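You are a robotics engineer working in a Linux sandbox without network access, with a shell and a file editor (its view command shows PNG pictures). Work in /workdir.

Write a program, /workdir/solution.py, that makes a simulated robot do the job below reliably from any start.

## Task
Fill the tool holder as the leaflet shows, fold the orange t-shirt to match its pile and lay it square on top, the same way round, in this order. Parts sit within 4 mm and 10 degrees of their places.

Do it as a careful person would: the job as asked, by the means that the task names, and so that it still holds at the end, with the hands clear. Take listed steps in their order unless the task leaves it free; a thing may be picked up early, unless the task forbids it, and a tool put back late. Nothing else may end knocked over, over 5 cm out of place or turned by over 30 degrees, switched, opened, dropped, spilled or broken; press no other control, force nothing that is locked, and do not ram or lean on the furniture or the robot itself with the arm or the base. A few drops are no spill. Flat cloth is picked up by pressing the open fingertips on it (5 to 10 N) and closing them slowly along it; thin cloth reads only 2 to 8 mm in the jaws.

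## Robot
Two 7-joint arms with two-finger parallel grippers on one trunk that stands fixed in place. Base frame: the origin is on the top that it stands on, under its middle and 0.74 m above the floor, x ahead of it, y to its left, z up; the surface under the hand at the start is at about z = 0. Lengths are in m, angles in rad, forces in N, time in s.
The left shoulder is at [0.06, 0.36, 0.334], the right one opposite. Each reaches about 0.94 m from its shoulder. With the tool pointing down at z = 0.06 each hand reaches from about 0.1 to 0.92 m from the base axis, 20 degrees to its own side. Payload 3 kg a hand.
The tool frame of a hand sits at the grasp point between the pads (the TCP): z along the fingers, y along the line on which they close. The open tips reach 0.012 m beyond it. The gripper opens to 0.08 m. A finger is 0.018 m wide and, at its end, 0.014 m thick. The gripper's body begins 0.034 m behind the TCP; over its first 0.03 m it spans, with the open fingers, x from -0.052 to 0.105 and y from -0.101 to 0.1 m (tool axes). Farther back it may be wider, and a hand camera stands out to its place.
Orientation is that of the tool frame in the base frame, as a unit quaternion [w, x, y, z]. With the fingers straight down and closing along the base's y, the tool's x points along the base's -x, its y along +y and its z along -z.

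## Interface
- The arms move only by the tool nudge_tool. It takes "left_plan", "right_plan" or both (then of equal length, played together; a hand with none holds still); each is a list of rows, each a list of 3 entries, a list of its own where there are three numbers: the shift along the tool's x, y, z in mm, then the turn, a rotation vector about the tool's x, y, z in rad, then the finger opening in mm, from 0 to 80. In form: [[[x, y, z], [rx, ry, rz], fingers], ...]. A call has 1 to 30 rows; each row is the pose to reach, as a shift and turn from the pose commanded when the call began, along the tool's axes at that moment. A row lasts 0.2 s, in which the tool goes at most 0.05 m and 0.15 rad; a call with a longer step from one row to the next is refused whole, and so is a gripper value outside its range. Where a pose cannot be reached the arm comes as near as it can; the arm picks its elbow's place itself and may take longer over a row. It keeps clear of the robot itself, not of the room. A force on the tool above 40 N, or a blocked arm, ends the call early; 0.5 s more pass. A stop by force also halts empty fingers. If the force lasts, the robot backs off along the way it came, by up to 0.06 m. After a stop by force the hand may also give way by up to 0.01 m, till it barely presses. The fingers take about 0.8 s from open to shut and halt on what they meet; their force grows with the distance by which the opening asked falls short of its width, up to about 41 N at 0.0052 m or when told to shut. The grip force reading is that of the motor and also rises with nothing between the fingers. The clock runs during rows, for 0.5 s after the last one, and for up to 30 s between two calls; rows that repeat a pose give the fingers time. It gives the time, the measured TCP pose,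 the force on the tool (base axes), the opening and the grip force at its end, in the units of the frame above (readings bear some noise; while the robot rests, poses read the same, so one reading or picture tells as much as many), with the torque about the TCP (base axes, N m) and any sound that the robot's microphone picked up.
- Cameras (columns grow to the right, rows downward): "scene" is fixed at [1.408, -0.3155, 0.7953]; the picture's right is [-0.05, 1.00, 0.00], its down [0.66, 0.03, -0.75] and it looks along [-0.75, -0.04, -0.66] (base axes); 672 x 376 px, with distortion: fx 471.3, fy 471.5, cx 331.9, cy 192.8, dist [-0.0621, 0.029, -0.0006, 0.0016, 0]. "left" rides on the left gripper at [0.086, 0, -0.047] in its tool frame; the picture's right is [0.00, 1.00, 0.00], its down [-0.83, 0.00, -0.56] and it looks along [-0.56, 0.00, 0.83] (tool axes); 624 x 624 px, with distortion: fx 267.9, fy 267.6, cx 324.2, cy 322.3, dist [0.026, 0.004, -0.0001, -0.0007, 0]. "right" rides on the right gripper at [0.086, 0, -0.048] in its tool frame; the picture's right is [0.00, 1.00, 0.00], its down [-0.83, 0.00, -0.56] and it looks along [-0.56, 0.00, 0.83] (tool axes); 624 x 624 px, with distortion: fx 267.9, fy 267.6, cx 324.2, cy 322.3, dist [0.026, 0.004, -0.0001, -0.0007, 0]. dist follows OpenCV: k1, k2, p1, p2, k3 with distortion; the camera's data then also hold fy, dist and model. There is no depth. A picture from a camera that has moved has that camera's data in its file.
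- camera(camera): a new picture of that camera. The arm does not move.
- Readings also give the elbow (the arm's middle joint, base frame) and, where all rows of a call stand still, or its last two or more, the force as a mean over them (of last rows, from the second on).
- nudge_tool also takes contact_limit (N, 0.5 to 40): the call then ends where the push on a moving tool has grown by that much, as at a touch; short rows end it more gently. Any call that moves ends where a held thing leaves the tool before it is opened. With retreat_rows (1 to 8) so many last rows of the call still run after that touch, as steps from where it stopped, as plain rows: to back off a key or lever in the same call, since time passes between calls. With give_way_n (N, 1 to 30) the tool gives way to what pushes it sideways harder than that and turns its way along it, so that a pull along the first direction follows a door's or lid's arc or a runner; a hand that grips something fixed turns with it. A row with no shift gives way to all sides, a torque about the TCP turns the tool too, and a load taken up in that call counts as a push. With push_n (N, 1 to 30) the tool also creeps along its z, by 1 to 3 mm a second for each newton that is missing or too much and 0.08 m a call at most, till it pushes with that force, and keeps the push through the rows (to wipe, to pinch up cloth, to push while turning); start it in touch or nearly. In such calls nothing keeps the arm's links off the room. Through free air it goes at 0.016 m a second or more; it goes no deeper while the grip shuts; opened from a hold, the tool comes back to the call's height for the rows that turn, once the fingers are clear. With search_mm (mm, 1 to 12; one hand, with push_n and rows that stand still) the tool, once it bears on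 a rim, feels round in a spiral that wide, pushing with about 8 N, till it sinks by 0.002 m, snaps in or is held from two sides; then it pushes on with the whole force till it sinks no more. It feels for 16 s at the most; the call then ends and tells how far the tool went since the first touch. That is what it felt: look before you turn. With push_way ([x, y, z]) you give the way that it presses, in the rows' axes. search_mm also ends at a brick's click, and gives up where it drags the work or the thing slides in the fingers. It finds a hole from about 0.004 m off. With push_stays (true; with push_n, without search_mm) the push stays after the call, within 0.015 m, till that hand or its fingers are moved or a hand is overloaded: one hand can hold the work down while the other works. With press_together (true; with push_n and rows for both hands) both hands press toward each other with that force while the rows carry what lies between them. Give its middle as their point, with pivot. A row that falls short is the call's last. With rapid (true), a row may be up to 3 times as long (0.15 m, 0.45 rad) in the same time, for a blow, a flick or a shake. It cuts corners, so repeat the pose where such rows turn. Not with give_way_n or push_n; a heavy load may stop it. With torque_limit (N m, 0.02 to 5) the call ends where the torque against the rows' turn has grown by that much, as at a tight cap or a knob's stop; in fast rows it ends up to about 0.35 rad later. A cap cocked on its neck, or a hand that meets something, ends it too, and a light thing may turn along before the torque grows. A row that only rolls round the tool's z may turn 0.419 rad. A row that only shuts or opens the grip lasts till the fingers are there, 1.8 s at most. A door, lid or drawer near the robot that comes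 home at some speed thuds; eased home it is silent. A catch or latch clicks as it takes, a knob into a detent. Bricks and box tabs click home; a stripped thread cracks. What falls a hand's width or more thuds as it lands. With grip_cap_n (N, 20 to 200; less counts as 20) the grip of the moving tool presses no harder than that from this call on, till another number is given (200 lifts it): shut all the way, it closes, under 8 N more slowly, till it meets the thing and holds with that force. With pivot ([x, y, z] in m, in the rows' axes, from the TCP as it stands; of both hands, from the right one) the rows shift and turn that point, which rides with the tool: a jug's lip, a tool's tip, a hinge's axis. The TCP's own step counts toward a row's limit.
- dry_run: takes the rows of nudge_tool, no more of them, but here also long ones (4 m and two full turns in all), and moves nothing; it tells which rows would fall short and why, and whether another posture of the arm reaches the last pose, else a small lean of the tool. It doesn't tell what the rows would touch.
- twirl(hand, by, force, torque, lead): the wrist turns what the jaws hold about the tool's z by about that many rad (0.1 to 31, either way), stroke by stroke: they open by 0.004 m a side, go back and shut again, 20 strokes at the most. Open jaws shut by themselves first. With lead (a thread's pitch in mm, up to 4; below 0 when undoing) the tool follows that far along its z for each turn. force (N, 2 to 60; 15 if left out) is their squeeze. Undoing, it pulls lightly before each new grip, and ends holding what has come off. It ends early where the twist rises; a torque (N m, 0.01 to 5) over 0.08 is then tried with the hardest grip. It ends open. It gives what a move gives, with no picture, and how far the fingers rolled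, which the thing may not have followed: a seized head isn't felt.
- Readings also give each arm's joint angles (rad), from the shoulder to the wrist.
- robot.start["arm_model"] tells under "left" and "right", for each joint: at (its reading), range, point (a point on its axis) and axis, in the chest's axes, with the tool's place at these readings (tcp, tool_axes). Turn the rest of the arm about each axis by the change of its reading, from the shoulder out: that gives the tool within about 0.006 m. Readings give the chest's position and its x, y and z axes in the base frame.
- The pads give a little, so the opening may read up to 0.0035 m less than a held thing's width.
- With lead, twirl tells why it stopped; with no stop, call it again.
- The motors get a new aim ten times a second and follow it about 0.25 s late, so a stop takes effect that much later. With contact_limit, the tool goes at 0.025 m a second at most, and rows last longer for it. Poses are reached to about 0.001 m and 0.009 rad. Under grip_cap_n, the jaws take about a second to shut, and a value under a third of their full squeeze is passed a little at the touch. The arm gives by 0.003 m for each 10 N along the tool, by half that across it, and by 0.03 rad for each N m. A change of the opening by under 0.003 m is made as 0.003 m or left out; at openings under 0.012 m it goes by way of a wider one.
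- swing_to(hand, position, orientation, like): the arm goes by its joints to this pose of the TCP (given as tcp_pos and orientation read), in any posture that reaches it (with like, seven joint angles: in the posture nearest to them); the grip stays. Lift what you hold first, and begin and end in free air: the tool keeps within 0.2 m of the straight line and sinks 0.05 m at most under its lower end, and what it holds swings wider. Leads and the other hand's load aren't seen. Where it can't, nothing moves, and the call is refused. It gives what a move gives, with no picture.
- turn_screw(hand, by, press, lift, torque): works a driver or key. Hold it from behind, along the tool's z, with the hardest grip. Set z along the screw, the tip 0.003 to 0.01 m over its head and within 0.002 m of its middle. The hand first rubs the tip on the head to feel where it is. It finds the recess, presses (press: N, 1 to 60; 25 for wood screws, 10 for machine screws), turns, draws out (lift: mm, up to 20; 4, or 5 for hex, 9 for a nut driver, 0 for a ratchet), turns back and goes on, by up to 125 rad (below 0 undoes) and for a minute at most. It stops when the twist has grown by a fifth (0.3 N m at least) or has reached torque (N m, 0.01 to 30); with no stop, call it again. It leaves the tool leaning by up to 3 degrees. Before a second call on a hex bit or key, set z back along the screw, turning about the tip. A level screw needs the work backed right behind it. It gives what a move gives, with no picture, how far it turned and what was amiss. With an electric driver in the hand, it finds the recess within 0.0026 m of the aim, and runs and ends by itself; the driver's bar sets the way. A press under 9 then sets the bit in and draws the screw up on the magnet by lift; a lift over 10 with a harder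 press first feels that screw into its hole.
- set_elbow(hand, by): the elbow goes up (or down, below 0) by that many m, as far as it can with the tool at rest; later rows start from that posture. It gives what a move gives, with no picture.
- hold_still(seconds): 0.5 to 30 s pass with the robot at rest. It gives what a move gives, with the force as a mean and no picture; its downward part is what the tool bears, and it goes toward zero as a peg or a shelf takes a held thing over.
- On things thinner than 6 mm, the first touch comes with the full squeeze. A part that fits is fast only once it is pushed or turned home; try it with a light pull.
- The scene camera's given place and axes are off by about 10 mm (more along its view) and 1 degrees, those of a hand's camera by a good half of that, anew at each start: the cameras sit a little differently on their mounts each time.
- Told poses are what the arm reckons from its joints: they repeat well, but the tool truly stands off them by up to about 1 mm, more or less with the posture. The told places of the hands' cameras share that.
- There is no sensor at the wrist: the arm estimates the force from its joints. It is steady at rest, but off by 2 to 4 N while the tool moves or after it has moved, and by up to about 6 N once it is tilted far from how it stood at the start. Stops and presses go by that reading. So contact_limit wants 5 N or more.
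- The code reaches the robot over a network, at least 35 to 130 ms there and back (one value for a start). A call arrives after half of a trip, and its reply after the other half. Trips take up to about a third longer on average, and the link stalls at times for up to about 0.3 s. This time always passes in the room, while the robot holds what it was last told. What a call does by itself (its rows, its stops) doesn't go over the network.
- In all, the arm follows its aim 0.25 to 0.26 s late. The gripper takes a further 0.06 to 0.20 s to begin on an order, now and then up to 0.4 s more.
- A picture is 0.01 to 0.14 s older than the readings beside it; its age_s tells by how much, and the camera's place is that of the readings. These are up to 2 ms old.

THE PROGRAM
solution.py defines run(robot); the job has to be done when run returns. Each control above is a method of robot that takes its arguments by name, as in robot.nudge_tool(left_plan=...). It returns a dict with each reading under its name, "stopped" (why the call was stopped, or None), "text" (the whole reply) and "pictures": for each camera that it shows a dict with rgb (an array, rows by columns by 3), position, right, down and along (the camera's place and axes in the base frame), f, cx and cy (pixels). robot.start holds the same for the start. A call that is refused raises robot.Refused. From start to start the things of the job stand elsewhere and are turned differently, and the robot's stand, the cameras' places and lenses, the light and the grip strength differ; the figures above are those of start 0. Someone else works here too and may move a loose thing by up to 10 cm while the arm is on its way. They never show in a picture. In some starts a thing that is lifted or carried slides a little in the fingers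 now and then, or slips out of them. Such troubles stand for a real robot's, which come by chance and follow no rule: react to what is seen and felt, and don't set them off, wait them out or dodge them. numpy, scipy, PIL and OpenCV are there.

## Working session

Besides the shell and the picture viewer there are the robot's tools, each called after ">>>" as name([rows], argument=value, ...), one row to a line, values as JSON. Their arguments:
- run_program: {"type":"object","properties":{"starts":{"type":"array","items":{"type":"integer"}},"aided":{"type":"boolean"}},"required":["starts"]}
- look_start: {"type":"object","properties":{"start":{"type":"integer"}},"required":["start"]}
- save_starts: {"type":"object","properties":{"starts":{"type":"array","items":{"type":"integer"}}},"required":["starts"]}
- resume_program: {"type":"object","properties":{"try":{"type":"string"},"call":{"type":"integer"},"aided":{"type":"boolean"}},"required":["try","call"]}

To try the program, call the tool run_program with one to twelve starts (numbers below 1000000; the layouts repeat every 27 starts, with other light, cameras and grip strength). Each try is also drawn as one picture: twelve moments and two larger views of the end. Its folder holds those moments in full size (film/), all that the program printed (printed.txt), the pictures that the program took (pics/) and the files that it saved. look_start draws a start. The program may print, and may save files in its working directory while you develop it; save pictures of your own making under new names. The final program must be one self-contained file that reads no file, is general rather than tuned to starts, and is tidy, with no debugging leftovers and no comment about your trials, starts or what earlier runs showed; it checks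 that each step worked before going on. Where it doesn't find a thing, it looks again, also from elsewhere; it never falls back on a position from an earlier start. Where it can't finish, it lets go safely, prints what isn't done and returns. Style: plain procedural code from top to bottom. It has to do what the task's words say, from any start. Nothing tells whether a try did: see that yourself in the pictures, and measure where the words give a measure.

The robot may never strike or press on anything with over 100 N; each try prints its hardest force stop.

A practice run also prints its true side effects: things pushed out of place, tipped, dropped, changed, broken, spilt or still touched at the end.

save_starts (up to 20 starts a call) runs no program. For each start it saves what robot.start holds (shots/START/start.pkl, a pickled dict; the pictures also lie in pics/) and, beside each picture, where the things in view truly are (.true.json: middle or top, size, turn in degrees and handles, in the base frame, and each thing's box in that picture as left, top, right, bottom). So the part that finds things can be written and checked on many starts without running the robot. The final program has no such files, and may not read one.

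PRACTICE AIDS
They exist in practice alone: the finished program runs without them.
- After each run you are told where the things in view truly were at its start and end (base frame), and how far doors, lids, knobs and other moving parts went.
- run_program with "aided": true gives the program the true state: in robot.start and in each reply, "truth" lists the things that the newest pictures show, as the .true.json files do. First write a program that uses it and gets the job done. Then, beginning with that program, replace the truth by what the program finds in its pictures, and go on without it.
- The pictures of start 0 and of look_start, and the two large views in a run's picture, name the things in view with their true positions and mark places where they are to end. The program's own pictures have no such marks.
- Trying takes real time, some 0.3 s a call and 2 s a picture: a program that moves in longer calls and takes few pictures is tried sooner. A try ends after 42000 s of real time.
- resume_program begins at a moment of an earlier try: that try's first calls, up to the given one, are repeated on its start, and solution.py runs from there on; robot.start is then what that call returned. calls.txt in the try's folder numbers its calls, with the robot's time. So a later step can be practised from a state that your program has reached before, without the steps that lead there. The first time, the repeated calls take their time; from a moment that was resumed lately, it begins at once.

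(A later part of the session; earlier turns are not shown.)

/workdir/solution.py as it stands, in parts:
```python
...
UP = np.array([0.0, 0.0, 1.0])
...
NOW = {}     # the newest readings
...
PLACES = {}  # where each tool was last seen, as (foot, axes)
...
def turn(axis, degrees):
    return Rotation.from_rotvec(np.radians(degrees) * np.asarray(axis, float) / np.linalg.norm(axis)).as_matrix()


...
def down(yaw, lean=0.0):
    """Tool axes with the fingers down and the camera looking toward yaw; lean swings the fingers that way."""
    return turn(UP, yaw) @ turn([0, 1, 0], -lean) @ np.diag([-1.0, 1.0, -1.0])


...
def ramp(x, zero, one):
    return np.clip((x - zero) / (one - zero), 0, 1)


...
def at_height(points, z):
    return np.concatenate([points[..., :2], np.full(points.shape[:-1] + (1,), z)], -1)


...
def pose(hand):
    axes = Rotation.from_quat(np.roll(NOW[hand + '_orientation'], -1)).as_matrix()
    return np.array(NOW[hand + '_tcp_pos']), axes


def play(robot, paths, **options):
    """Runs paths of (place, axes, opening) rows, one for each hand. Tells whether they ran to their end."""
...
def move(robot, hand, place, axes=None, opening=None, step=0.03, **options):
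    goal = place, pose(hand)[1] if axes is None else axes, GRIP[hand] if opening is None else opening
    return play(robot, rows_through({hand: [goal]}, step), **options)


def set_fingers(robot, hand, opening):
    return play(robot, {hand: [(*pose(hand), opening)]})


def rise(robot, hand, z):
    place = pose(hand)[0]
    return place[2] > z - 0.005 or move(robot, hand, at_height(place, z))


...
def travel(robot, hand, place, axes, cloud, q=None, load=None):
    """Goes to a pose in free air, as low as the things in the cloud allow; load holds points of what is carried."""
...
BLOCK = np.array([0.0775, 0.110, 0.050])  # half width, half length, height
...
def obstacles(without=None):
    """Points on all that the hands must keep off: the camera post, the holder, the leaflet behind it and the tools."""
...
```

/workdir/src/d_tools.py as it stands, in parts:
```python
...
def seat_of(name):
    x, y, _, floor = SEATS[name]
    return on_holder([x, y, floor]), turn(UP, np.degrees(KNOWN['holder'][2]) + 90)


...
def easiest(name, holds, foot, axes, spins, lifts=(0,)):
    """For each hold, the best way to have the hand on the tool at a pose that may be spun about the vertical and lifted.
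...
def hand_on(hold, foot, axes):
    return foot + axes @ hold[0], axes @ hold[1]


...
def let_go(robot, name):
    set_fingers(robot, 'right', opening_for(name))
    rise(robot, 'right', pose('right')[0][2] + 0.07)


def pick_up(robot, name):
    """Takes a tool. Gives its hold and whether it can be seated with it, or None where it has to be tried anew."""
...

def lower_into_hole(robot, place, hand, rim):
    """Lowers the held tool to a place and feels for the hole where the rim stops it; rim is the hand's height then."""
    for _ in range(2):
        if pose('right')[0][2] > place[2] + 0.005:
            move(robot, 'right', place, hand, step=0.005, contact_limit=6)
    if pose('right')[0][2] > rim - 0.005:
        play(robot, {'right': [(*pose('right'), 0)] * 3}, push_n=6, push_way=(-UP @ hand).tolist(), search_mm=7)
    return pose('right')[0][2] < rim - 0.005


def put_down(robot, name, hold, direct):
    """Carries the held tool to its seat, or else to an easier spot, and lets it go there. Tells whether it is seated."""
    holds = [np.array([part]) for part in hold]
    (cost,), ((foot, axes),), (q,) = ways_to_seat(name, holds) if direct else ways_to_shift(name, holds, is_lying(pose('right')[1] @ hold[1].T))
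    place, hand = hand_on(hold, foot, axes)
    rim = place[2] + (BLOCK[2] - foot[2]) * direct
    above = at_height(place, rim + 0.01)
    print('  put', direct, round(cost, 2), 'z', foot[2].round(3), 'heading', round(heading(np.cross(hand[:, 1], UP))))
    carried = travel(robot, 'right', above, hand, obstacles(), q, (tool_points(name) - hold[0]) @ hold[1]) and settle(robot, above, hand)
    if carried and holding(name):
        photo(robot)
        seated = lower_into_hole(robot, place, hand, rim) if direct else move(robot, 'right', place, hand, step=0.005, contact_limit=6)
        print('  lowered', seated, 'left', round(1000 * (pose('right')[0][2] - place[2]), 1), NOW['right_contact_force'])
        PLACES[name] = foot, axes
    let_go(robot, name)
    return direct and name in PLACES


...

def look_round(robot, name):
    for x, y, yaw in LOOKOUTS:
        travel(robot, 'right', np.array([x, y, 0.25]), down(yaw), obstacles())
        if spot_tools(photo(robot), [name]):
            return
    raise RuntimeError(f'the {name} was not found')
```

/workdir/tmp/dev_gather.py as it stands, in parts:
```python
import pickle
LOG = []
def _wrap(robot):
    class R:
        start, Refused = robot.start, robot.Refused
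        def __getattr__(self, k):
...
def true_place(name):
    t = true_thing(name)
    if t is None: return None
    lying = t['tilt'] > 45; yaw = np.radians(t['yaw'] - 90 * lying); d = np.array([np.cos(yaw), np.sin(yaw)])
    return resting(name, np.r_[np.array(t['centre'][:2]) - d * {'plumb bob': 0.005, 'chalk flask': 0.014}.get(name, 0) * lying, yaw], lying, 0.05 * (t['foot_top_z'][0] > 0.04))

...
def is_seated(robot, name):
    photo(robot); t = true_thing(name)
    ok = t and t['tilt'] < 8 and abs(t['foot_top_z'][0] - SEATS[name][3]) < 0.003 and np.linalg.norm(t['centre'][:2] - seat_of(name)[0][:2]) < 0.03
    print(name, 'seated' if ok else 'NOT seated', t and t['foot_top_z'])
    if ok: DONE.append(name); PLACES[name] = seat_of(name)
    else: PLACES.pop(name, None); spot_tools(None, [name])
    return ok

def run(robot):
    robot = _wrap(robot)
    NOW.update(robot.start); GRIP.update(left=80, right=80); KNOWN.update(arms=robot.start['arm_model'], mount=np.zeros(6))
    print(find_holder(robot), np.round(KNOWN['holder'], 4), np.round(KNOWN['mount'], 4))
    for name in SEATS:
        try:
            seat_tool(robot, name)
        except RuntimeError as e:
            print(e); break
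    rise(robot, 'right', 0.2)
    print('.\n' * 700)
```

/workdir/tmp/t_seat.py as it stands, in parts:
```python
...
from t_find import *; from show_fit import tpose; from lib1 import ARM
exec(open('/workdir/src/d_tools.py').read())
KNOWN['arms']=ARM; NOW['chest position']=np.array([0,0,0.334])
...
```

```bash
cd /workdir; python3 - <<'E'
s=open('tmp/dev_gather.py').read()
s=s.replace("\n    print('.\\n' * 700)","")
s=s.replace("LOG = []\n","LOG = []\nimport builtins\ndef print(*a): builtins.print(*a, file=open('log.txt', 'a'))\n")
open('tmp/dev_gather.py','w').write(s)
E
for s in 0 3 4 5 6 7 8 9; do echo "== $s"; grep -v '^\.$' runs/033_start$s/printed.txt | python3 -c "
import sys,re
L=sys.stdin.read().split('\n'); out=[]; prev=None
for l in L:
    m=re.search(r'(pick_up|put_down).*tilt (\d+) in hand \[(.*)\] w (.*)',l)
    if m:
        v=[float(x) for x in m[3].split()]
        if m[1]=='put_down': out.append('slide %.0f %.0f %.0f t%s'%(*[a-b for a,b in zip(v,prev)],m[2]))
        prev=v
    elif 'MOVED' in l or 'left the' in l or 'passed' in l or 'NOT' in l or 'text' in l or 'put False' in l: out.append(re.sub(r'\s+',' ',l)[:40]+'..'+l[-28:] if len(l)>70 else l.strip())
    elif 'lowered' in l: out.append('L'+l.split()[3])
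    elif l.startswith('[\'w'): out.append(l[l.index('] [')+2:][:26])
print(' | '.join(out))"; done
```

```text
== 0
[ 0.7085 -0.4931  0.7839]  | slide 1 -0 0 t0 | L0.5 | slide 1 0 1 t0 | L0.2 | slide 2 -0 3 t5 | L23.8 | slide -0 -0 0 t0 | L-0.2 | slide 1 0 -0 t0 | L0.2 | slide 1 0 -0 t0 | L0.1
== 3
[ 0.7085 -0.4938  0.7875]  | slide -2 1 -1 t1 | L2.2 | slide -2 -0 -1 t1 |  text 80.2 ['the right tool went since t..[0.0016, -0.0008, -0.0418]'] | L1.0 | slide -2 1 -1 t1 | L16.9 | slide -0 0 -1 t0 | L-0.2 | slide -1 -0 -0 t0 | L0.2 | slide -1 -1 -1 t0 | L1.0
== 4
[ 0.7089 -0.4927  0.786 ]  | slide 1 0 0 t0 | L0.4 | slide 0 -0 1 t0 | L0.1 | slide 1 0 1 t1 | L13.2 | slide 1 -0 1 t1 | L0.3 | slide -0 0 0 t0 | L-0.9 | slide -0 -0 0 t0 | L0.1
== 5
[ 0.7096 -0.494   0.7774]  | slide -1 2 1 t0 | L1.2 | slide -1 1 -0 t0 | L1.5 | slide 0 1 -0 t1 | L15.1 | slide 0 1 0 t1 | L0.4 | slide 0 -0 -0 t0 | L2.0 |  stop 184.8 nudge_tool {'push_n': 5} sto.. at 4 [ 0.786 -0.515  0.09 ] | chalk reel NOT seated [0.037, 0.082]
== 6
[ 0.7448 -0.4585  0.7931]  | slide -2 1 -1 t0 | L0.6 | slide -2 1 -1 t0 | L1.0 | slide -2 2 -1 t0 | L21.2 | slide -0 1 -1 t0 | L-0.6 | put False 0.05 z 0.0 heading 149 | slide -0 0 0 t0 | L0.7 | slide -0 0 0 t0 |  text 207.7 ['the right tool went since .. [-0.002, 0.0012, -0.0002]'] | L-1.0 | slide -1 1 0 t1 | L0.2
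== 7
[ 0.7098 -0.4917  0.7845]  | slide 1 -1 1 t0 | L-0.3 | slide 1 0 0 t0 | L-0.7 | slide 1 1 1 t0 | L21.5 | plumb bob NOT seated [0.002, 0.095]
== 8
[ 0.7093 -0.4939  0.7832]  | slide -0 0 0 t0 | L0.5 | slide -1 -0 0 t0 | L0.8 | slide -0 0 0 t0 | L15.2 | slide -1 -0 0 t0 | L-0.4 | slide 0 -0 0 t0 |  text 170.1 ['the right tool went since .. [-0.0008, 0.001, -0.0082]'] | L-3.6 | slide 0 -1 -0 t0 | L-0.2
== 9
[ 0.7086 -0.4928  0.7839]  | slide -0 -0 2 t0 | L0.9 | slide 0 -1 1 t0 | L0.7 | slide 0 -0 1 t1 | L21.1 | slide 0 0 -0 t0 | L0.1 | slide 0 0 1 t0 | L-0.2 | slide 0 1 0 t0 | L-0.5
```

```bash
cd /workdir; python3 - <<'E'
s=open('src/d_tools.py').read()
a=s.index("def lower_into_hole("); b=s.index("def put_down(")
s=s[:a]+'''def lower_into_hole(robot, place, hand, rim):
    """Lowers the held tool to a place and feels for the hole where the rim stops it; rim is the hand's height then."""
    for _ in range(2):
        if pose('right')[0][2] > place[2] + 0.002 + 0.1 * (rim - place[2]):
            move(robot, 'right', place, hand, step=0.005, contact_limit=6)
    if pose('right')[0][2] > rim - 0.0035:
        play(robot, {'right': [(*pose('right'), 0)] * 3}, push_n=6, push_way=(-UP @ hand).tolist(), search_mm=7)
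    return pose('right')[0][2] < rim - 0.0035


def lower_reel(robot, hold, foot, axes):
    """Sets the reel's round end in, holds it against the pocket's end and sways the tail until that goes in too."""
    place, hand = hand_on(hold, at_height(foot, BLOCK[2] - 0.006) - 0.0005 * axes[:, 0], axes)
    if lower_into_hole(robot, place, hand, place[2] + 0.006):
        start = foot + pose('right')[0] - hand_on(hold, foot, axes)[0] + 0.0005 * axes[:, 0]
        heights = np.linspace(start[2], min(start[2], foot[2] + 0.001), 18)
        sways = 2.2 * np.sin(np.arange(18) * np.pi / 4) * ramp(np.arange(18), 16, 8)
        play(robot, {'right': [(*hand_on(hold, at_height(start, z) + 0.0017 * axes[:, 0], turn(UP, sway) @ axes), 0)
                               for z, sway in zip(heights, sways)]})


'''+s[b:]
a=s.index("        seated = lower_into_hole("); b=s.index("def look_round(")
s=s[:a]+'''        if not direct:
            move(robot, 'right', place, hand, step=0.005, contact_limit=6)
        elif name == 'chalk reel':
            lower_reel(robot, hold, foot, axes)
        else:
            lower_into_hole(robot, place, hand, rim)
        print('  lowered', 'left', round(1000 * (pose('right')[0][2] - place[2]), 1), NOW['right_contact_force'])
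        PLACES[name] = foot, axes
        set_fingers(robot, 'right', 1000 * NOW['right_width'] + 5)
    let_go(robot, name)
    return direct and name in PLACES


def lies_flush(robot, name):
    """Feels with the fingertips whether a flat tool lies on its pocket's floor."""
    foot, axes = seat_of(name)
    top = foot + axes @ ([-0.045, 0, 0.032] if name == 'chalk reel' else [0, 0, 0.03])
    _, ((_, frame),), (q,) = easiest(name, (np.array([0.012 * UP]), down(0)[None]), top, np.eye(3), range(0, 360, 15))
    place, hand = top + 0.012 * UP, frame @ down(0)
    set_fingers(robot, 'right', 0)
    travel(robot, 'right', place + 0.022 * UP, hand, obstacles(), q)
    move(robot, 'right', place - 0.008 * UP, hand, step=0.003, contact_limit=5)
    height = pose('right')[0][2] - place[2]
    print('  touch', round(1000 * height, 1), NOW['right_contact_force'])
    rise(robot, 'right', place[2] + 0.06)
    return -0.006 < height < 0.0035


def seat_tool(robot, name):
    for _ in range(10):
        if name not in PLACES:
            look_round(robot, name)
        taken = pick_up(robot, name)
        if taken and put_down(robot, name, *taken):
            if name in ('chalk reel', 'pocket tape'):
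                lies_flush(robot, name)
            if is_seated(robot, name):
                return
    raise RuntimeError(f'the {name} would not go into its seat')


'''+s[b:]
open('src/d_tools.py','w').write(s)
s=open('tmp/dev_gather.py').read()
s=s.replace("t['tilt'] < 8 and","t['tilt'] < 6 + 4 * ('bob' in name) and").replace("0.05 * (t['foot_top_z'][0] > 0.04))","0.05 if t['foot_top_z'][0] > 0.045 else 0.04 if t['foot_top_z'][0] > 0.03 else 0)")
s=s.replace("t and t['foot_top_z'])","t and (t['foot_top_z'], 'tilt', t['tilt']))")
open('tmp/dev_gather.py','w').write(s)
E
cat > tmp/brief.py <<'E'
import sys,re,glob
for f in sorted(sum((glob.glob('/workdir/runs/%s*/log.txt'%a) for a in sys.argv[1:]),[])):
    out=[]; prev=None
    for l in open(f).read().split('\n'):
        m=re.search(r'(pick_up|put_down).*tilt (\d+) in hand \[(.*)\] w (.*)',l)
        if m:
            v=[float(x) for x in m[3].split()]
            if m[1]=='put_down' and (max(abs(a-b) for a,b in zip(v,prev))>2.5 or int(m[2]) not in (0,1,90)): out.append('SLIDE %.0f %.0f %.0f t%s'%(*[a-b for a,b in zip(v,prev)],m[2]))
            prev=v
        elif 'left the' in l: out.append('LOST@'+l.split()[1])
        elif 'passed' in l: out.append('FORCE@'+l.split()[1])
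        elif 'first touch' in l: out.append('search')
        elif 'put False' in l: out.append('shift')
        elif 'MOVED' in l or 'NOT' in l or 'text' in l or 'no way' in l or 'would not' in l or 'not found' in l: out.append(re.sub(r'\s+',' ',l)[:70])
        elif 'lowered' in l: out.append('L'+l.split()[2])
        elif l.startswith('  touch'): out.append('T'+l.split()[1])
        elif 'bob seated' in l: out.append('b'+l.split()[-1][:-1])
    print(f.split('/')[3][4:],' '.join(out))
E
cat src/[a-d]_*.py tmp/dev_gather.py > solution.py
```

```text
(no output)
```

>>> run_program(starts=[1,5,10,11,12,13,14,15,16,17,18,19], aided=true)

```text
start 1: the program ran to its end; ended at 256 s after 193 calls; force stops 0; side effects: none; picture: runs/034_start1/film.png
truly, at the start (base frame, m): chalk reel middle [0.921, -0.351, 0.016], turned 121.0 degrees; pocket tape middle [0.82, -0.408, 0.015], turned 146.0 degrees; plumb bob middle [0.765, -0.315, 0.013], turned 134.0 degrees; white crayon middle [0.716, -0.288, 0.009], turned 134.0 degrees; black crayon middle [0.665, -0.28, 0.009], turned 128.0 degrees; chalk flask middle [0.886, -0.477, 0.051], turned 122.0 degrees; orange t-shirt middle [0.418, -0.19, 0.002], its own corners (two of the hem, then the upper outer ends) [[0.473, 0.122, 0.002], [0.73, -0.136, 0.003], [0.522, -0.474, 0.003], [0.134, -0.086, 0.003]], the middle of its top edge [0.259, -0.349, 0.002], 100% lying open; tool holder leaflet middle [0.605, -0.712, 0.133], turned 139.0 degrees
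truly, at the end (base frame, m): chalk reel middle [0.765, -0.497, 0.053], turned 135.0 degrees; pocket tape middle [0.686, -0.417, 0.052], turned -166.0 degrees; plumb bob middle [0.668, -0.514, 0.049], turned 5.0 degrees; white crayon middle [0.739, -0.583, 0.064], turned -3.0 degrees; black crayon middle [0.705, -0.55, 0.064], turned 13.0 degrees; chalk flask middle [0.626, -0.472, 0.059], turned 52.0 degrees; orange t-shirt middle [0.418, -0.19, 0.002], its own corners (two of the hem, then the upper outer ends) [[0.473, 0.122, 0.002], [0.73, -0.136, 0.003], [0.522, -0.474, 0.003], [0.134, -0.086, 0.003]], the middle of its top edge [0.259, -0.349, 0.002], 100% lying open; tool holder leaflet middle [0.605, -0.712, 0.133], turned 139.0 degrees

start 5: the program ran to its end; ended at 230 s after 177 calls; force stops 0; side effects: none; picture: runs/034_start5/film.png
truly, at the start (base frame, m): chalk reel middle [0.891, -0.337, 0.016], turned 147.0 degrees; pocket tape middle [0.812, -0.389, 0.015], turned 144.0 degrees; plumb bob middle [0.76, -0.316, 0.013], turned 138.0 degrees; white crayon middle [0.713, -0.276, 0.009], turned 137.0 degrees; black crayon middle [0.635, -0.296, 0.009], turned 135.0 degrees; chalk flask middle [0.874, -0.427, 0.051], turned 129.0 degrees; orange t-shirt middle [0.418, -0.19, 0.002], its own corners (two of the hem, then the upper outer ends) [[0.473, 0.122, 0.002], [0.73, -0.136, 0.003], [0.522, -0.474, 0.003], [0.134, -0.086, 0.003]], the middle of its top edge [0.26, -0.349, 0.002], 100% lying open; tool holder leaflet middle [0.521, -0.744, 0.133], turned 118.0 degrees
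truly, at the end (base frame, m): chalk reel middle [0.766, -0.498, 0.053], turned 135.0 degrees; pocket tape middle [0.686, -0.417, 0.052], turned 121.0 degrees; plumb bob middle [0.669, -0.514, 0.049], turned -19.0 degrees; white crayon middle [0.74, -0.584, 0.064], turned -19.0 degrees; black crayon middle [0.706, -0.549, 0.064], turned 13.0 degrees; chalk flask middle [0.625, -0.47, 0.059], turned 10.0 degrees; orange t-shirt middle [0.418, -0.19, 0.002], its own corners (two of the hem, then the upper outer ends) [[0.473, 0.122, 0.002], [0.73, -0.136, 0.003], [0.522, -0.474, 0.003], [0.134, -0.086, 0.003]], the middle of its top edge [0.26, -0.349, 0.002], 100% lying open; tool holder leaflet middle [0.521, -0.744, 0.133], turned 118.0 degrees

start 10: the program ran to its end; ended at 227 s after 180 calls; force stops 0; side effects: none; picture: runs/034_start10/film.png
truly, at the start (base frame, m): chalk reel middle [0.861, -0.289, 0.016], turned 144.0 degrees; pocket tape middle [0.837, -0.404, 0.015], turned 118.0 degrees; plumb bob middle [0.75, -0.335, 0.013], turned 138.0 degrees; white crayon middle [0.744, -0.264, 0.009], turned 130.0 degrees; black crayon middle [0.652, -0.271, 0.009], turned 155.0 degrees; chalk flask middle [0.866, -0.541, 0.051], turned 138.0 degrees; orange t-shirt middle [0.418, -0.19, 0.002], its own corners (two of the hem, then the upper outer ends) [[0.473, 0.122, 0.002], [0.73, -0.136, 0.003], [0.522, -0.474, 0.003], [0.134, -0.086, 0.003]], the middle of its top edge [0.259, -0.349, 0.002], 100% lying open; tool holder leaflet middle [0.452, -0.741, 0.133], turned 141.0 degrees
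truly, at the end (base frame, m): chalk reel middle [0.766, -0.496, 0.053], turned 135.0 degrees; pocket tape middle [0.686, -0.417, 0.052], turned 123.0 degrees; plumb bob middle [0.668, -0.512, 0.048], turned 30.0 degrees; white crayon middle [0.739, -0.583, 0.064], turned 13.0 degrees; black crayon middle [0.707, -0.55, 0.064], turned 14.0 degrees; chalk flask middle [0.625, -0.471, 0.059], turned 147.0 degrees; orange t-shirt middle [0.418, -0.19, 0.002], its own corners (two of the hem, then the upper outer ends) [[0.473, 0.122, 0.002], [0.73, -0.136, 0.002], [0.522, -0.474, 0.002], [0.134, -0.086, 0.002]], the middle of its top edge [0.259, -0.349, 0.002], 100% lying open; tool holder leaflet middle [0.452, -0.741, 0.133], turned 141.0 degrees

start 11: the program ran to its end; ended at 238 s after 171 calls; force stops 0; side effects: none; picture: runs/034_start11/film.png
truly, at the start (base frame, m): chalk reel middle [0.9, -0.365, 0.016], turned 123.0 degrees; pocket tape middle [0.798, -0.385, 0.015], turned 141.0 degrees; plumb bob middle [0.785, -0.292, 0.013], turned 140.0 degrees; white crayon middle [0.729, -0.274, 0.009], turned 132.0 degrees; black crayon middle [0.624, -0.295, 0.009], turned 116.0 degrees; chalk flask middle [0.878, -0.486, 0.051], turned 130.0 degrees; orange t-shirt middle [0.418, -0.19, 0.002], its own corners (two of the hem, then the upper outer ends) [[0.473, 0.122, 0.002], [0.73, -0.136, 0.003], [0.522, -0.474, 0.003], [0.134, -0.086, 0.003]], the middle of its top edge [0.26, -0.349, 0.002], 100% lying open
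truly, at the end (base frame, m): chalk reel middle [0.765, -0.497, 0.053], turned 136.0 degrees; pocket tape middle [0.687, -0.418, 0.052], turned 37.0 degrees; plumb bob middle [0.667, -0.511, 0.049], turned 41.0 degrees; white crayon middle [0.739, -0.582, 0.064], turned -4.0 degrees; black crayon middle [0.706, -0.55, 0.064], turned 21.0 degrees; chalk flask middle [0.626, -0.47, 0.059], turned 62.0 degrees; orange t-shirt middle [0.418, -0.19, 0.002], its own corners (two of the hem, then the upper outer ends) [[0.473, 0.122, 0.002], [0.73, -0.136, 0.003], [0.522, -0.474, 0.003], [0.134, -0.086, 0.003]], the middle of its top edge [0.26, -0.349, 0.002], 100% lying open; tool holder leaflet middle [0.545, -0.769, 0.133], turned 147.0 degrees

start 12: the program ran to its end; ended at 109 s after 110 calls; force stops 0; side effects: none; picture: runs/034_start12/film.png
truly, at the start (base frame, m): chalk reel middle [0.878, -0.307, 0.016], turned 147.0 degrees; pocket tape middle [0.844, -0.413, 0.015], turned 114.0 degrees; plumb bob middle [0.743, -0.328, 0.013], turned 134.0 degrees; white crayon middle [0.683, -0.315, 0.009], turned 127.0 degrees; black crayon middle [0.712, -0.212, 0.009], turned 139.0 degrees; chalk flask middle [0.903, -0.454, 0.051], turned 130.0 degrees; orange t-shirt middle [0.418, -0.19, 0.002], its own corners (two of the hem, then the upper outer ends) [[0.473, 0.122, 0.002], [0.73, -0.136, 0.003], [0.522, -0.474, 0.003], [0.134, -0.086, 0.003]], the middle of its top edge [0.26, -0.349, 0.002], 100% lying open
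truly, at the end (base frame, m): chalk reel middle [0.878, -0.307, 0.016], turned 147.0 degrees; pocket tape middle [0.844, -0.413, 0.015], turned 114.0 degrees; plumb bob middle [0.743, -0.328, 0.013], turned 134.0 degrees; white crayon middle [0.739, -0.583, 0.064], turned -3.0 degrees; black crayon middle [0.712, -0.212, 0.009], turned 139.0 degrees; chalk flask middle [0.903, -0.454, 0.051], turned 130.0 degrees; orange t-shirt middle [0.418, -0.19, 0.002], its own corners (two of the hem, then the upper outer ends) [[0.473, 0.122, 0.002], [0.73, -0.136, 0.003], [0.522, -0.474, 0.003], [0.134, -0.086, 0.003]], the middle of its top edge [0.26, -0.349, 0.002], 100% lying open

start 13: the program ran to its end; ended at 264 s after 211 calls; force stops 0; side effects: none; picture: runs/034_start13/film.png
truly, at the start (base frame, m): chalk reel middle [0.888, -0.34, 0.016], turned 153.0 degrees; pocket tape middle [0.791, -0.383, 0.015], turned 123.0 degrees; plumb bob middle [0.745, -0.33, 0.013], turned 127.0 degrees; white crayon middle [0.724, -0.278, 0.009], turned 128.0 degrees; black crayon middle [0.603, -0.312, 0.009], turned 123.0 degrees; chalk flask middle [0.841, -0.451, 0.051], turned 129.0 degrees; orange t-shirt middle [0.418, -0.19, 0.002], its own corners (two of the hem, then the upper outer ends) [[0.473, 0.122, 0.002], [0.73, -0.136, 0.003], [0.522, -0.474, 0.003], [0.134, -0.086, 0.003]], the middle of its top edge [0.26, -0.349, 0.002], 100% lying open; folded orange t-shirt middle [0.226, 0.151, 0.031], turned 134.0 degrees; folded orange t-shirt middle [0.23, 0.152, 0.01], turned 132.0 degrees
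truly, at the end (base frame, m): chalk reel middle [0.766, -0.496, 0.053], turned 136.0 degrees; pocket tape middle [0.686, -0.418, 0.052], turned -104.0 degrees; plumb bob middle [0.669, -0.511, 0.049], turned 5.0 degrees; white crayon middle [0.739, -0.583, 0.064], turned 13.0 degrees; black crayon middle [0.706, -0.549, 0.064], turned -47.0 degrees; chalk flask middle [0.626, -0.471, 0.059], turned 41.0 degrees; orange t-shirt middle [0.418, -0.19, 0.002], its own corners (two of the hem, then the upper outer ends) [[0.473, 0.122, 0.002], [0.73, -0.136, 0.003], [0.522, -0.474, 0.003], [0.134, -0.086, 0.003]], the middle of its top edge [0.26, -0.349, 0.002], 100% lying open; tool holder leaflet middle [0.59, -0.749, 0.133], turned 143.0 degrees; folded orange t-shirt middle [0.226, 0.151, 0.031], turned 134.0 degrees; folded orange t-shirt middle [0.23, 0.152, 0.01], turned 132.0 degrees

start 14: the program ran to its end; ended at 258 s after 174 calls; force stops 0; side effects: none; picture: runs/034_start14/film.png
truly, at the start (base frame, m): chalk reel middle [0.909, -0.362, 0.016], turned 139.0 degrees; pocket tape middle [0.816, -0.406, 0.015], turned 141.0 degrees; plumb bob middle [0.754, -0.33, 0.013], turned 120.0 degrees; white crayon middle [0.737, -0.265, 0.009], turned 141.0 degrees; black crayon middle [0.706, -0.221, 0.009], turned 146.0 degrees; chalk flask middle [0.847, -0.463, 0.051], turned 137.0 degrees; orange t-shirt middle [0.418, -0.19, 0.002], its own corners (two of the hem, then the upper outer ends) [[0.473, 0.122, 0.002], [0.73, -0.136, 0.003], [0.522, -0.474, 0.003], [0.134, -0.086, 0.003]], the middle of its top edge [0.259, -0.349, 0.002], 100% lying open
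truly, at the end (base frame, m): chalk reel middle [0.765, -0.497, 0.053], turned 135.0 degrees; pocket tape middle [0.686, -0.418, 0.052], turned 159.0 degrees; plumb bob middle [0.669, -0.512, 0.049], turned 5.0 degrees; white crayon middle [0.739, -0.583, 0.064], turned 17.0 degrees; black crayon middle [0.705, -0.551, 0.064], turned 13.0 degrees; chalk flask middle [0.626, -0.471, 0.059], turned 39.0 degrees; orange t-shirt middle [0.418, -0.19, 0.002], its own corners (two of the hem, then the upper outer ends) [[0.473, 0.122, 0.002], [0.73, -0.136, 0.003], [0.522, -0.474, 0.003], [0.134, -0.086, 0.003]], the middle of its top edge [0.259, -0.349, 0.002], 100% lying open; tool holder leaflet middle [0.644, -0.75, 0.133], turned 141.0 degrees

start 15: the program ran to its end; ended at 170 s after 148 calls; force stops 0; side effects: none; picture: runs/034_start15/film.png
truly, at the start (base frame, m): chalk reel middle [0.901, -0.333, 0.016], turned 120.0 degrees; pocket tape middle [0.806, -0.365, 0.015], turned 140.0 degrees; plumb bob middle [0.75, -0.328, 0.013], turned 131.0 degrees; white crayon middle [0.727, -0.279, 0.009], turned 128.0 degrees; black crayon middle [0.621, -0.283, 0.009], turned 127.0 degrees; chalk flask middle [0.868, -0.43, 0.051], turned 115.0 degrees; orange t-shirt middle [0.418, -0.19, 0.002], its own corners (two of the hem, then the upper outer ends) [[0.473, 0.122, 0.002], [0.73, -0.136, 0.003], [0.522, -0.474, 0.003], [0.134, -0.086, 0.003]], the middle of its top edge [0.26, -0.349, 0.002], 100% lying open; tool holder leaflet middle [0.541, -0.692, 0.133], turned 139.0 degrees
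truly, at the end (base frame, m): chalk reel middle [0.901, -0.333, 0.016], turned 120.0 degrees; pocket tape middle [0.806, -0.365, 0.015], turned 140.0 degrees; plumb bob middle [0.75, -0.328, 0.013], turned 131.0 degrees; white crayon middle [0.739, -0.583, 0.064], turned 5.0 degrees; black crayon middle [0.706, -0.55, 0.064], turned 21.0 degrees; chalk flask middle [0.868, -0.43, 0.051], turned 115.0 degrees; orange t-shirt middle [0.418, -0.19, 0.002], its own corners (two of the hem, then the upper outer ends) [[0.473, 0.122, 0.002], [0.73, -0.136, 0.003], [0.522, -0.474, 0.003], [0.134, -0.086, 0.003]], the middle of its top edge [0.26, -0.349, 0.002], 100% lying open; tool holder leaflet middle [0.541, -0.692, 0.133], turned 139.0 degrees

start 16: the program ran to its end; ended at 130 s after 100 calls; force stops 0; side effects: none; picture: runs/034_start16/film.png
truly, at the start (base frame, m): chalk reel middle [0.907, -0.34, 0.016], turned 130.0 degrees; pocket tape middle [0.83, -0.376, 0.015], turned 130.0 degrees; plumb bob middle [0.762, -0.334, 0.013], turned 133.0 degrees; white crayon middle [0.69, -0.322, 0.009], turned 134.0 degrees; black crayon middle [0.648, -0.254, 0.009], turned 130.0 degrees; chalk flask middle [0.866, -0.433, 0.051], turned 132.0 degrees; orange t-shirt middle [0.418, -0.19, 0.002], its own corners (two of the hem, then the upper outer ends) [[0.473, 0.122, 0.002], [0.73, -0.136, 0.003], [0.522, -0.474, 0.003], [0.134, -0.086, 0.003]], the middle of its top edge [0.26, -0.349, 0.002], 100% lying open; folded orange t-shirt middle [0.187, 0.146, 0.031], turned 154.0 degrees; folded orange t-shirt middle [0.195, 0.141, 0.01], turned 151.0 degrees
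truly, at the end (base frame, m): chalk reel middle [0.907, -0.34, 0.016], turned 130.0 degrees; pocket tape middle [0.83, -0.376, 0.015], turned 130.0 degrees; plumb bob middle [0.667, -0.511, 0.048], turned 45.0 degrees; white crayon middle [0.739, -0.583, 0.064], turned 3.0 degrees; black crayon middle [0.706, -0.549, 0.064], turned 13.0 degrees; chalk flask middle [0.866, -0.433, 0.051], turned 132.0 degrees; orange t-shirt middle [0.42, -0.192, 0.002], its own corners (two of the hem, then the upper outer ends) [[0.477, 0.119, 0.002], [0.733, -0.14, 0.002], [0.522, -0.474, 0.001], [0.138, -0.085, 0.002]], the middle of its top edge [0.261, -0.348, 0.002], 100% lying open; tool holder leaflet middle [0.568, -0.758, 0.133], turned 133.0 degrees; folded orange t-shirt middle [0.187, 0.146, 0.031], turned 154.0 degrees; folded orange t-shirt middle [0.195, 0.141, 0.01], turned 151.0 degrees

start 17: the program ran to its end; ended at 101 s after 85 calls; force stops 0; side effects: none; picture: runs/034_start17/film.png
truly, at the start (base frame, m): chalk reel middle [0.902, -0.355, 0.016], turned 135.0 degrees; pocket tape middle [0.807, -0.401, 0.015], turned 124.0 degrees; plumb bob middle [0.761, -0.337, 0.013], turned 121.0 degrees; white crayon middle [0.692, -0.195, 0.009], turned 135.0 degrees; black crayon middle [0.705, -0.292, 0.009], turned 111.0 degrees; chalk flask middle [0.869, -0.452, 0.051], turned 156.0 degrees; orange t-shirt middle [0.418, -0.19, 0.002], its own corners (two of the hem, then the upper outer ends) [[0.473, 0.122, 0.002], [0.73, -0.136, 0.003], [0.522, -0.474, 0.003], [0.134, -0.086, 0.003]], the middle of its top edge [0.259, -0.349, 0.002], 100% lying open; tool holder leaflet middle [0.586, -0.729, 0.133], turned 131.0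 degrees
truly, at the end (base frame, m): chalk reel middle [0.902, -0.355, 0.016], turned 135.0 degrees; pocket tape middle [0.807, -0.401, 0.015], turned 124.0 degrees; plumb bob middle [0.761, -0.337, 0.013], turned 121.0 degrees; white crayon middle [0.738, -0.584, 0.064], turned 65.0 degrees; black crayon middle [0.705, -0.292, 0.009], turned 111.0 degrees; chalk flask middle [0.869, -0.452, 0.051], turned 156.0 degrees; orange t-shirt middle [0.421, -0.192, 0.002], its own corners (two of the hem, then the upper outer ends) [[0.482, 0.119, 0.002], [0.734, -0.144, 0.003], [0.522, -0.474, 0.002], [0.139, -0.083, 0.002]], the middle of its top edge [0.261, -0.348, 0.002], 100% lying open; tool holder leaflet middle [0.586, -0.729, 0.133], turned 131.0 degrees

start 18: the program ran to its end; ended at 228 s after 169 calls; force stops 0; side effects: none; picture: runs/034_start18/film.png
truly, at the start (base frame, m): chalk reel middle [0.895, -0.321, 0.016], turned 125.0 degrees; pocket tape middle [0.823, -0.41, 0.015], turned 141.0 degrees; plumb bob middle [0.765, -0.347, 0.013], turned 135.0 degrees; white crayon middle [0.736, -0.306, 0.009], turned 141.0 degrees; black crayon middle [0.704, -0.221, 0.009], turned 107.0 degrees; chalk flask middle [0.907, -0.448, 0.051], turned 128.0 degrees; orange t-shirt middle [0.418, -0.19, 0.002], its own corners (two of the hem, then the upper outer ends) [[0.473, 0.122, 0.002], [0.73, -0.136, 0.003], [0.522, -0.474, 0.003], [0.134, -0.086, 0.003]], the middle of its top edge [0.259, -0.349, 0.002], 100% lying open
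truly, at the end (base frame, m): chalk reel middle [0.766, -0.498, 0.053], turned 136.0 degrees; pocket tape middle [0.686, -0.417, 0.052], turned 55.0 degrees; plumb bob middle [0.669, -0.513, 0.049], turned -19.0 degrees; white crayon middle [0.739, -0.583, 0.064], turned -3.0 degrees; black crayon middle [0.706, -0.549, 0.064], turned 14.0 degrees; chalk flask middle [0.626, -0.47, 0.059], turned 27.0 degrees; orange t-shirt middle [0.418, -0.19, 0.002], its own corners (two of the hem, then the upper outer ends) [[0.473, 0.122, 0.002], [0.73, -0.136, 0.003], [0.522, -0.474, 0.003], [0.134, -0.086, 0.003]], the middle of its top edge [0.259, -0.349, 0.002], 100% lying open; tool holder leaflet middle [0.608, -0.782, 0.133], turned 136.0 degrees

start 19: the program ran to its end; ended at 228 s after 176 calls; force stops 0; side effects: none; picture: runs/034_start19/film.png
truly, at the start (base frame, m): chalk reel middle [0.862, -0.3, 0.016], turned 143.0 degrees; pocket tape middle [0.819, -0.406, 0.015], turned 143.0 degrees; plumb bob middle [0.756, -0.34, 0.013], turned 140.0 degrees; white crayon middle [0.755, -0.246, 0.009], turned 144.0 degrees; black crayon middle [0.628, -0.303, 0.009], turned 118.0 degrees; chalk flask middle [0.889, -0.442, 0.051], turned 160.0 degrees; orange t-shirt middle [0.418, -0.19, 0.002], its own corners (two of the hem, then the upper outer ends) [[0.473, 0.122, 0.002], [0.73, -0.136, 0.003], [0.522, -0.474, 0.003], [0.134, -0.086, 0.003]], the middle of its top edge [0.26, -0.349, 0.002], 100% lying open; folded orange t-shirt middle [0.209, 0.165, 0.031], turned 141.0 degrees; folded orange t-shirt middle [0.213, 0.16, 0.01], turned 138.0 degrees
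truly, at the end (base frame, m): chalk reel middle [0.765, -0.496, 0.053], turned 136.0 degrees; pocket tape middle [0.686, -0.417, 0.052], turned -41.0 degrees; plumb bob middle [0.667, -0.512, 0.048], turned 41.0 degrees; white crayon middle [0.739, -0.582, 0.064], turned -3.0 degrees; black crayon middle [0.707, -0.55, 0.064], turned 21.0 degrees; chalk flask middle [0.625, -0.47, 0.059], turned 33.0 degrees; orange t-shirt middle [0.418, -0.19, 0.002], its own corners (two of the hem, then the upper outer ends) [[0.473, 0.122, 0.002], [0.73, -0.136, 0.003], [0.522, -0.474, 0.003], [0.134, -0.086, 0.003]], the middle of its top edge [0.26, -0.349, 0.002], 100% lying open; tool holder leaflet middle [0.581, -0.773, 0.133], turned 134.0 degrees; folded orange t-shirt middle [0.209, 0.165, 0.031], turned 141.0 degrees; folded orange t-shirt middle [0.213, 0.16, 0.01], turned 138.0 degrees
```

```bash
cd /workdir; python3 tmp/brief.py 034
```

```text
start1 SLIDE -3 0 0 t0 L1.1 SLIDE -3 0 -1 t1 L1.3 L15.6 b2 L0.2 shift L0.2 L1.4 T0.1 L0.8 T0.5
start10 L0.6 L1.1 L22.1 b5 L-0.7 L-1.0 T0.0 L-0.3 T0.4
start11 L1.1 L0.2 L18.9 b4 L-0.2 L0.1 T1.0 L0.1 T1.2
start12 L0.4  text 51.0 ['right hand out of reach, approached as far as the arm can  text 54.4 ['right hand out of reach, approached as far as the arm can  text 55.9 ['right hand out of reach, approached as far as the arm can  text 57.7 ['right hand out of reach, approached as far as the arm can  text 59.5 ['right hand out of reach, approached as far as the arm can  text 60.3 ['right hand out of reach, approached as far as the arm can  text 61.8 ['right hand out of reach, approached as far as the arm can  text 63.6 ['right hand out of reach, approached as far as the arm can  text 65.5 ['right hand out of reach, approached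 as far as the arm can  text 66.2 ['right hand out of reach, approached as far as the arm can  text 67.7 ['right hand out of reach, approached as far as the arm can  text 69.4 ['right hand out of reach, approached as far as the arm can  text 71.3 ['right hand out of reach, approached as far as the arm can  text 72.0 ['right hand out of reach, approached as far as the arm can  text 73.5 ['right hand out of reach, approached as far as the arm can  text 75.3 ['right hand out of reach, approached as far as the arm can  text 77.2 ['right hand out of reach, approached as far as the arm can  text 77.9 ['right hand out of reach, approached as far as the arm can  text 79.4 ['right hand out of reach, approached as far as the arm can  text 81.1 ['right hand out of reach, approached as far as the arm can  text 83.0 ['right hand out of reach, approached as far as the arm can  text 83.7 ['right hand out of reach, approached as far as the arm can  text 85.2 ['right hand out of reach, approached as far as the arm can  text 86.9 ['right hand out of reach, approached as far as the arm can  text 88.7 ['right hand out of reach, approached as far as the arm can  text 89.5 ['right hand out of reach, approached as far as the arm can  text 91.0 ['right hand out of reach, approached as far as the arm can  text 92.7 ['right hand out of reach, approached as far as the arm can  text 94.6 ['right hand out of reach, approached as far as the arm can  text 95.3 ['right hand out of reach, approached as far as the arm can  text 96.8 ['right hand out of reach, approached as far as the arm can  text 98.5 ['right hand out of reach, approached as far as the arm can  text 100.4 ['right hand out of reach, approached as far as the arm ca  text 101.2 ['right hand out of reach, approached as far as the arm ca  text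 102.7 ['right hand out of reach, approached as far as the arm ca  text 104.3 ['right hand out of reach, approached as far as the arm ca  text 106.2 ['right hand out of reach, approached as far as the arm ca  text 107.0 ['right hand out of reach, approached as far as the arm ca  text 108.5 ['right hand out of reach, approached as far as the arm ca the black crayon would not go into its seat  text 109.3 ['right hand out of reach, approached as far as the arm ca
start13 L1.3 LOST@56.3  MOVED black crayon 0.008 5 shift L1.1  MOVED black crayon 0.023 15 L0.6 L15.0 b2 L-1.2 L1.2 T0.2 L-0.2 T0.7
start14 search L0.1 L0.4 L14.5 b2 L-0.1 L0.2 T0.0 L0.0 T0.3
start15 L1.2 L0.3 the plumb bob would not go into its seat
start16 L1.5 L0.8  MOVED plumb bob 0.074 2 L22.1 plumb bob NOT seated ([0.002, 0.094], 'tilt', 11) there is no way to take the plumb bob
start17  text 23.9 ['right hand out of reach, approached as far as the arm can  text 33.5 ['right hand out of reach, approached as far as the arm can  text 35.2 ['right hand out of reach, approached as far as the arm can  text 36.0 ['right hand out of reach, approached as far as the arm can  text 54.2 ['right hand out of reach, approached as far as the arm can  text 62.8 ['right hand out of reach, approached as far as the arm can  text 64.6 ['right hand out of reach, approached as far as the arm can  text 65.4 ['right hand out of reach, approached as far as the arm can SLIDE 0 0 1 t180 L1.0 white crayon NOT seated ([0.008, 0.12], 'tilt', 180) there is no way to take the white crayon
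start18 L0.5 L0.3 L13.4 b2 L0.8 L-0.6 T-0.8 L-0.5 T-0.1
start19 L0.4 L0.5 L21.7 b6 L0.4 L1.2 T-0.3 L0.1 T0.4
start5 L1.3 L1.1 L14.8 b2 L0.7 L0.5 T0.6 L-0.4 T0.9
```

```bash
cd /workdir; sed -n 9,14p runs/034_start12/log.txt | cut -c1-260; echo; sed -n 1,16p runs/034_start17/log.txt | cut -c1-220; echo; sed -n 14,19p runs/034_start15/log.txt | cut -c1-200; echo; sed -n 14,40p runs/034_start16/log.txt | cut -c1-170; sed -n 1,200p runs/034_start13/log.txt | sed -n 8,22p | cut -c1-170
```

```text
white crayon seated ([0.008, 0.12], 'tilt', 0)
   8 pick_up 48.7 [0.712, -0.212, 0.009] yaw 139.0 tilt 90 in hand [ -93.4 -162.8  -37.7] w 0.0303
   text 51.0 ['right hand out of reach, approached as far as the arm can: row 7 (row 7: the arm would meet the other arm; short by 0.011 m and 0.087 rad)']
   text 54.4 ['right hand out of reach, approached as far as the arm can: row 10 (row 10: the arm would meet the other arm; short by 0.004 m and 0.017 rad)']
   text 55.9 ['right hand out of reach, approached as far as the arm can: row 1 (row 1: the arm would meet the other arm; short by 0.023 m and 0.0 rad)']
   text 57.7 ['right hand out of reach, approached as far as the arm can: row 1 (row 1: the arm would meet the other arm; short by 0.017 m and 0.0 rad)']

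['white crayon', 'black crayon', 'plumb bob', 'chalk flask', 'chalk reel', 'pocket tape'] [ 0.7082 -0.493   0.7835] [-0.0012  0.0032  0.0072  0.0026  0.0057  0.0007]
   4 pick_up 21.2 [0.692, -0.195, 0.009] yaw 135.0 tilt 90 in hand [ 22.7 -53.6  67.8] w 0.03
   text 23.9 ['right hand out of reach, approached as far as the arm can: row 3 (row 3: the arm would meet the other arm; short by 0.022 m and 0.105 rad)']
   5 pick_up 30.2 [0.692, -0.194, 0.009] yaw 135.0 tilt 90 in hand [-16.7  -0.1  13. ] w 0.0184
  put True 0.15 z 0.009 heading 95
   text 33.5 ['right hand out of reach, approached as far as the arm can: row 1 (row 1: the arm would meet the other arm; short by 0.028 m and 0.0 rad)']
   text 35.2 ['right hand out of reach, approached as far as the arm can: row 1 (row 1: the arm would meet the other arm; short by 0.023 m and 0.0 rad)']
   text 36.0 ['right hand out of reach, approached as far as the arm can: row 1 (row 1: the arm would meet the other arm; short by 0.014 m and 0.0 rad)']
   6 look_round 43.1 [0.676, -0.201, 0.009] yaw 131.0 tilt 90 in hand [  2.5 218.7 240.3] w 0.0306
   7 pick_up 48.6 [0.676, -0.201, 0.009] yaw 131.0 tilt 90 in hand [-105.4  -46.9  131.5] w 0.0306
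   text 54.2 ['right hand out of reach, approached as far as the arm can: row 15 (row 15: the arm would meet the other arm; short by 0.004 m and 0.052 rad)']
   8 pick_up 60.4 [0.676, -0.201, 0.009] yaw 131.0 tilt 90 in hand [-16.6   0.6  13.6] w 0.0184
  put True 0.15 z 0.009 heading 95
   text 62.8 ['right hand out of reach, approached as far as the arm can: row 1 (row 1: the arm would meet the other arm; short by 0.023 m and 0.0 rad)']
   text 64.6 ['right hand out of reach, approached as far as the arm can: row 1 (row 1: the arm would meet the other arm; short by 0.023 m and 0.0 rad)']
   text 65.4 ['right hand out of reach, approached as far as the arm can: row 1 (row 1: the arm would meet the other arm; short by 0.011 m and 0.0 rad)']

   stop 75.0 nudge_tool {'contact_limit': 6} stopped in row 5 (right hand): the force on the tool changed by as much as  [ 0.702 -0.543  0.136]
  lowered left 0.3 [-2.2, 0.2, 1.3]
   11 is_seated 80.4 [0.706, -0.55, 0.064] yaw 21.0 tilt 0 in hand [-96.2  -0.9  41.6] w 0.0304
black crayon seated ([0.008, 0.12], 'tilt', 0)
   12 pick_up 89.2 [0.75, -0.328, 0.013] yaw 131.0 tilt 90 in hand [-16.8   0.4  60.9] w 0.0405
   stop 92.8 nudge_tool {'contact_limit': 8} stopped in row 9 (right hand): the force on the tool changed by as much as  [ 0.747 -0.331  0.024]

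  lowered left 0.8 [2.2, -0.9, 2.3]
   11 is_seated 79.3 [0.706, -0.549, 0.064] yaw 13.0 tilt 0 in hand [-82.9   0.6  38.1] w 0.0304
black crayon seated ([0.008, 0.12], 'tilt', 0)
   12 pick_up 88.8 [0.762, -0.334, 0.013] yaw 133.0 tilt 90 in hand [-0.8  0.6 66.9] w 0.0403
   13 pick_up 94.5 [0.818, -0.286, 0.013] yaw 131.0 tilt 90 in hand [ 51.1   3.3 -12.5] w 0.0
   14 pick_up 100.5 [0.818, -0.286, 0.013] yaw 131.0 tilt 90 in hand [69.8  2.5 43.7] w 0.0403
   MOVED plumb bob 0.074 2
   15 pick_up 104.0 [0.818, -0.286, 0.013] yaw 131.0 tilt 90 in hand [-9.4  0.2 63. ] w 0.0403
   16 pick_up 109.7 [0.819, -0.288, 0.013] yaw 131.0 tilt 90 in hand [-16.1   1.8   3.5] w 0.0283
  put True 0.85 z 0.015 heading 127
   17 put_down 121.2 [0.667, -0.512, 0.104] yaw 38.0 tilt 0 in hand [-16.3   1.3   4.3] w 0.0283
   stop 123.6 nudge_tool {'contact_limit': 6} stopped in row 7 (right hand): the force on the tool changed by as much as  [ 0.667 -0.509  0.098]
   stop 124.6 nudge_tool {'contact_limit': 6} stopped in row 2 (right hand): the force on the tool changed by as much as  [ 0.667 -0.509  0.097]
  lowered left 22.1 [-0.9, 3.9, -2.1]
   18 is_seated 128.1 [0.667, -0.511, 0.048] yaw 45.0 tilt 11 in hand [-118.9    0.8   14.5] w 0.0403
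plumb bob NOT seated ([0.002, 0.094], 'tilt', 11)
there is no way to take the plumb bob
   7 is_seated 44.4 [0.739, -0.583, 0.064] yaw 13.0 tilt 0 in hand [-84.8  -0.1  36.5] w 0.0304
white crayon seated ([0.008, 0.12], 'tilt', 0)
   8 pick_up 49.2 [0.603, -0.312, 0.009] yaw 123.0 tilt 90 in hand [ 6.5  8.8 74.5] w 0.0304
   9 pick_up 54.5 [0.61, -0.318, 0.009] yaw 139.0 tilt 90 in hand [27.6 -1.  17.5] w 0.0185
   stop 56.3 nudge_tool {} stopped in row 3 (right hand): the held thing left the tool; the commanded  [ 0.631 -0.294  0.047]
   10 pick_up 61.3 [0.604, -0.315, 0.009] yaw 128.0 tilt 90 in hand [ 8.4  5.1 74.6] w 0.03
   MOVED black crayon 0.008 5
   11 pick_up 68.2 [0.61, -0.322, 0.009] yaw 144.0 tilt 90 in hand [29.9 -0.8 19.3] w 0.0185
  put False 0.0 z 0.008 heading 60
   12 put_down 75.3 [0.73, -0.258, 0.018] yaw 151.0 tilt 90 in hand [29.2 -0.5 19.3] w 0.0182
  lowered left 1.1 [-0.1, 2.2, 1.4]
   13 pick_up 88.6 [0.729, -0.258, 0.009] yaw 150.0 tilt 90 in hand [ 1.6  9.1 70.4] w 0.0304
   MOVED black crayon 0.023 15
   14 pick_up 92.5 [0.729, -0.258, 0.009] yaw 150.0 tilt 90 in hand [ 1.  -0.1 70.1] w 0.0304
   15 pick_up 99.2 [0.729, -0.258, 0.009] yaw 151.0 tilt 90 in hand [-16.9  -0.   13. ] w 0.0185
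```

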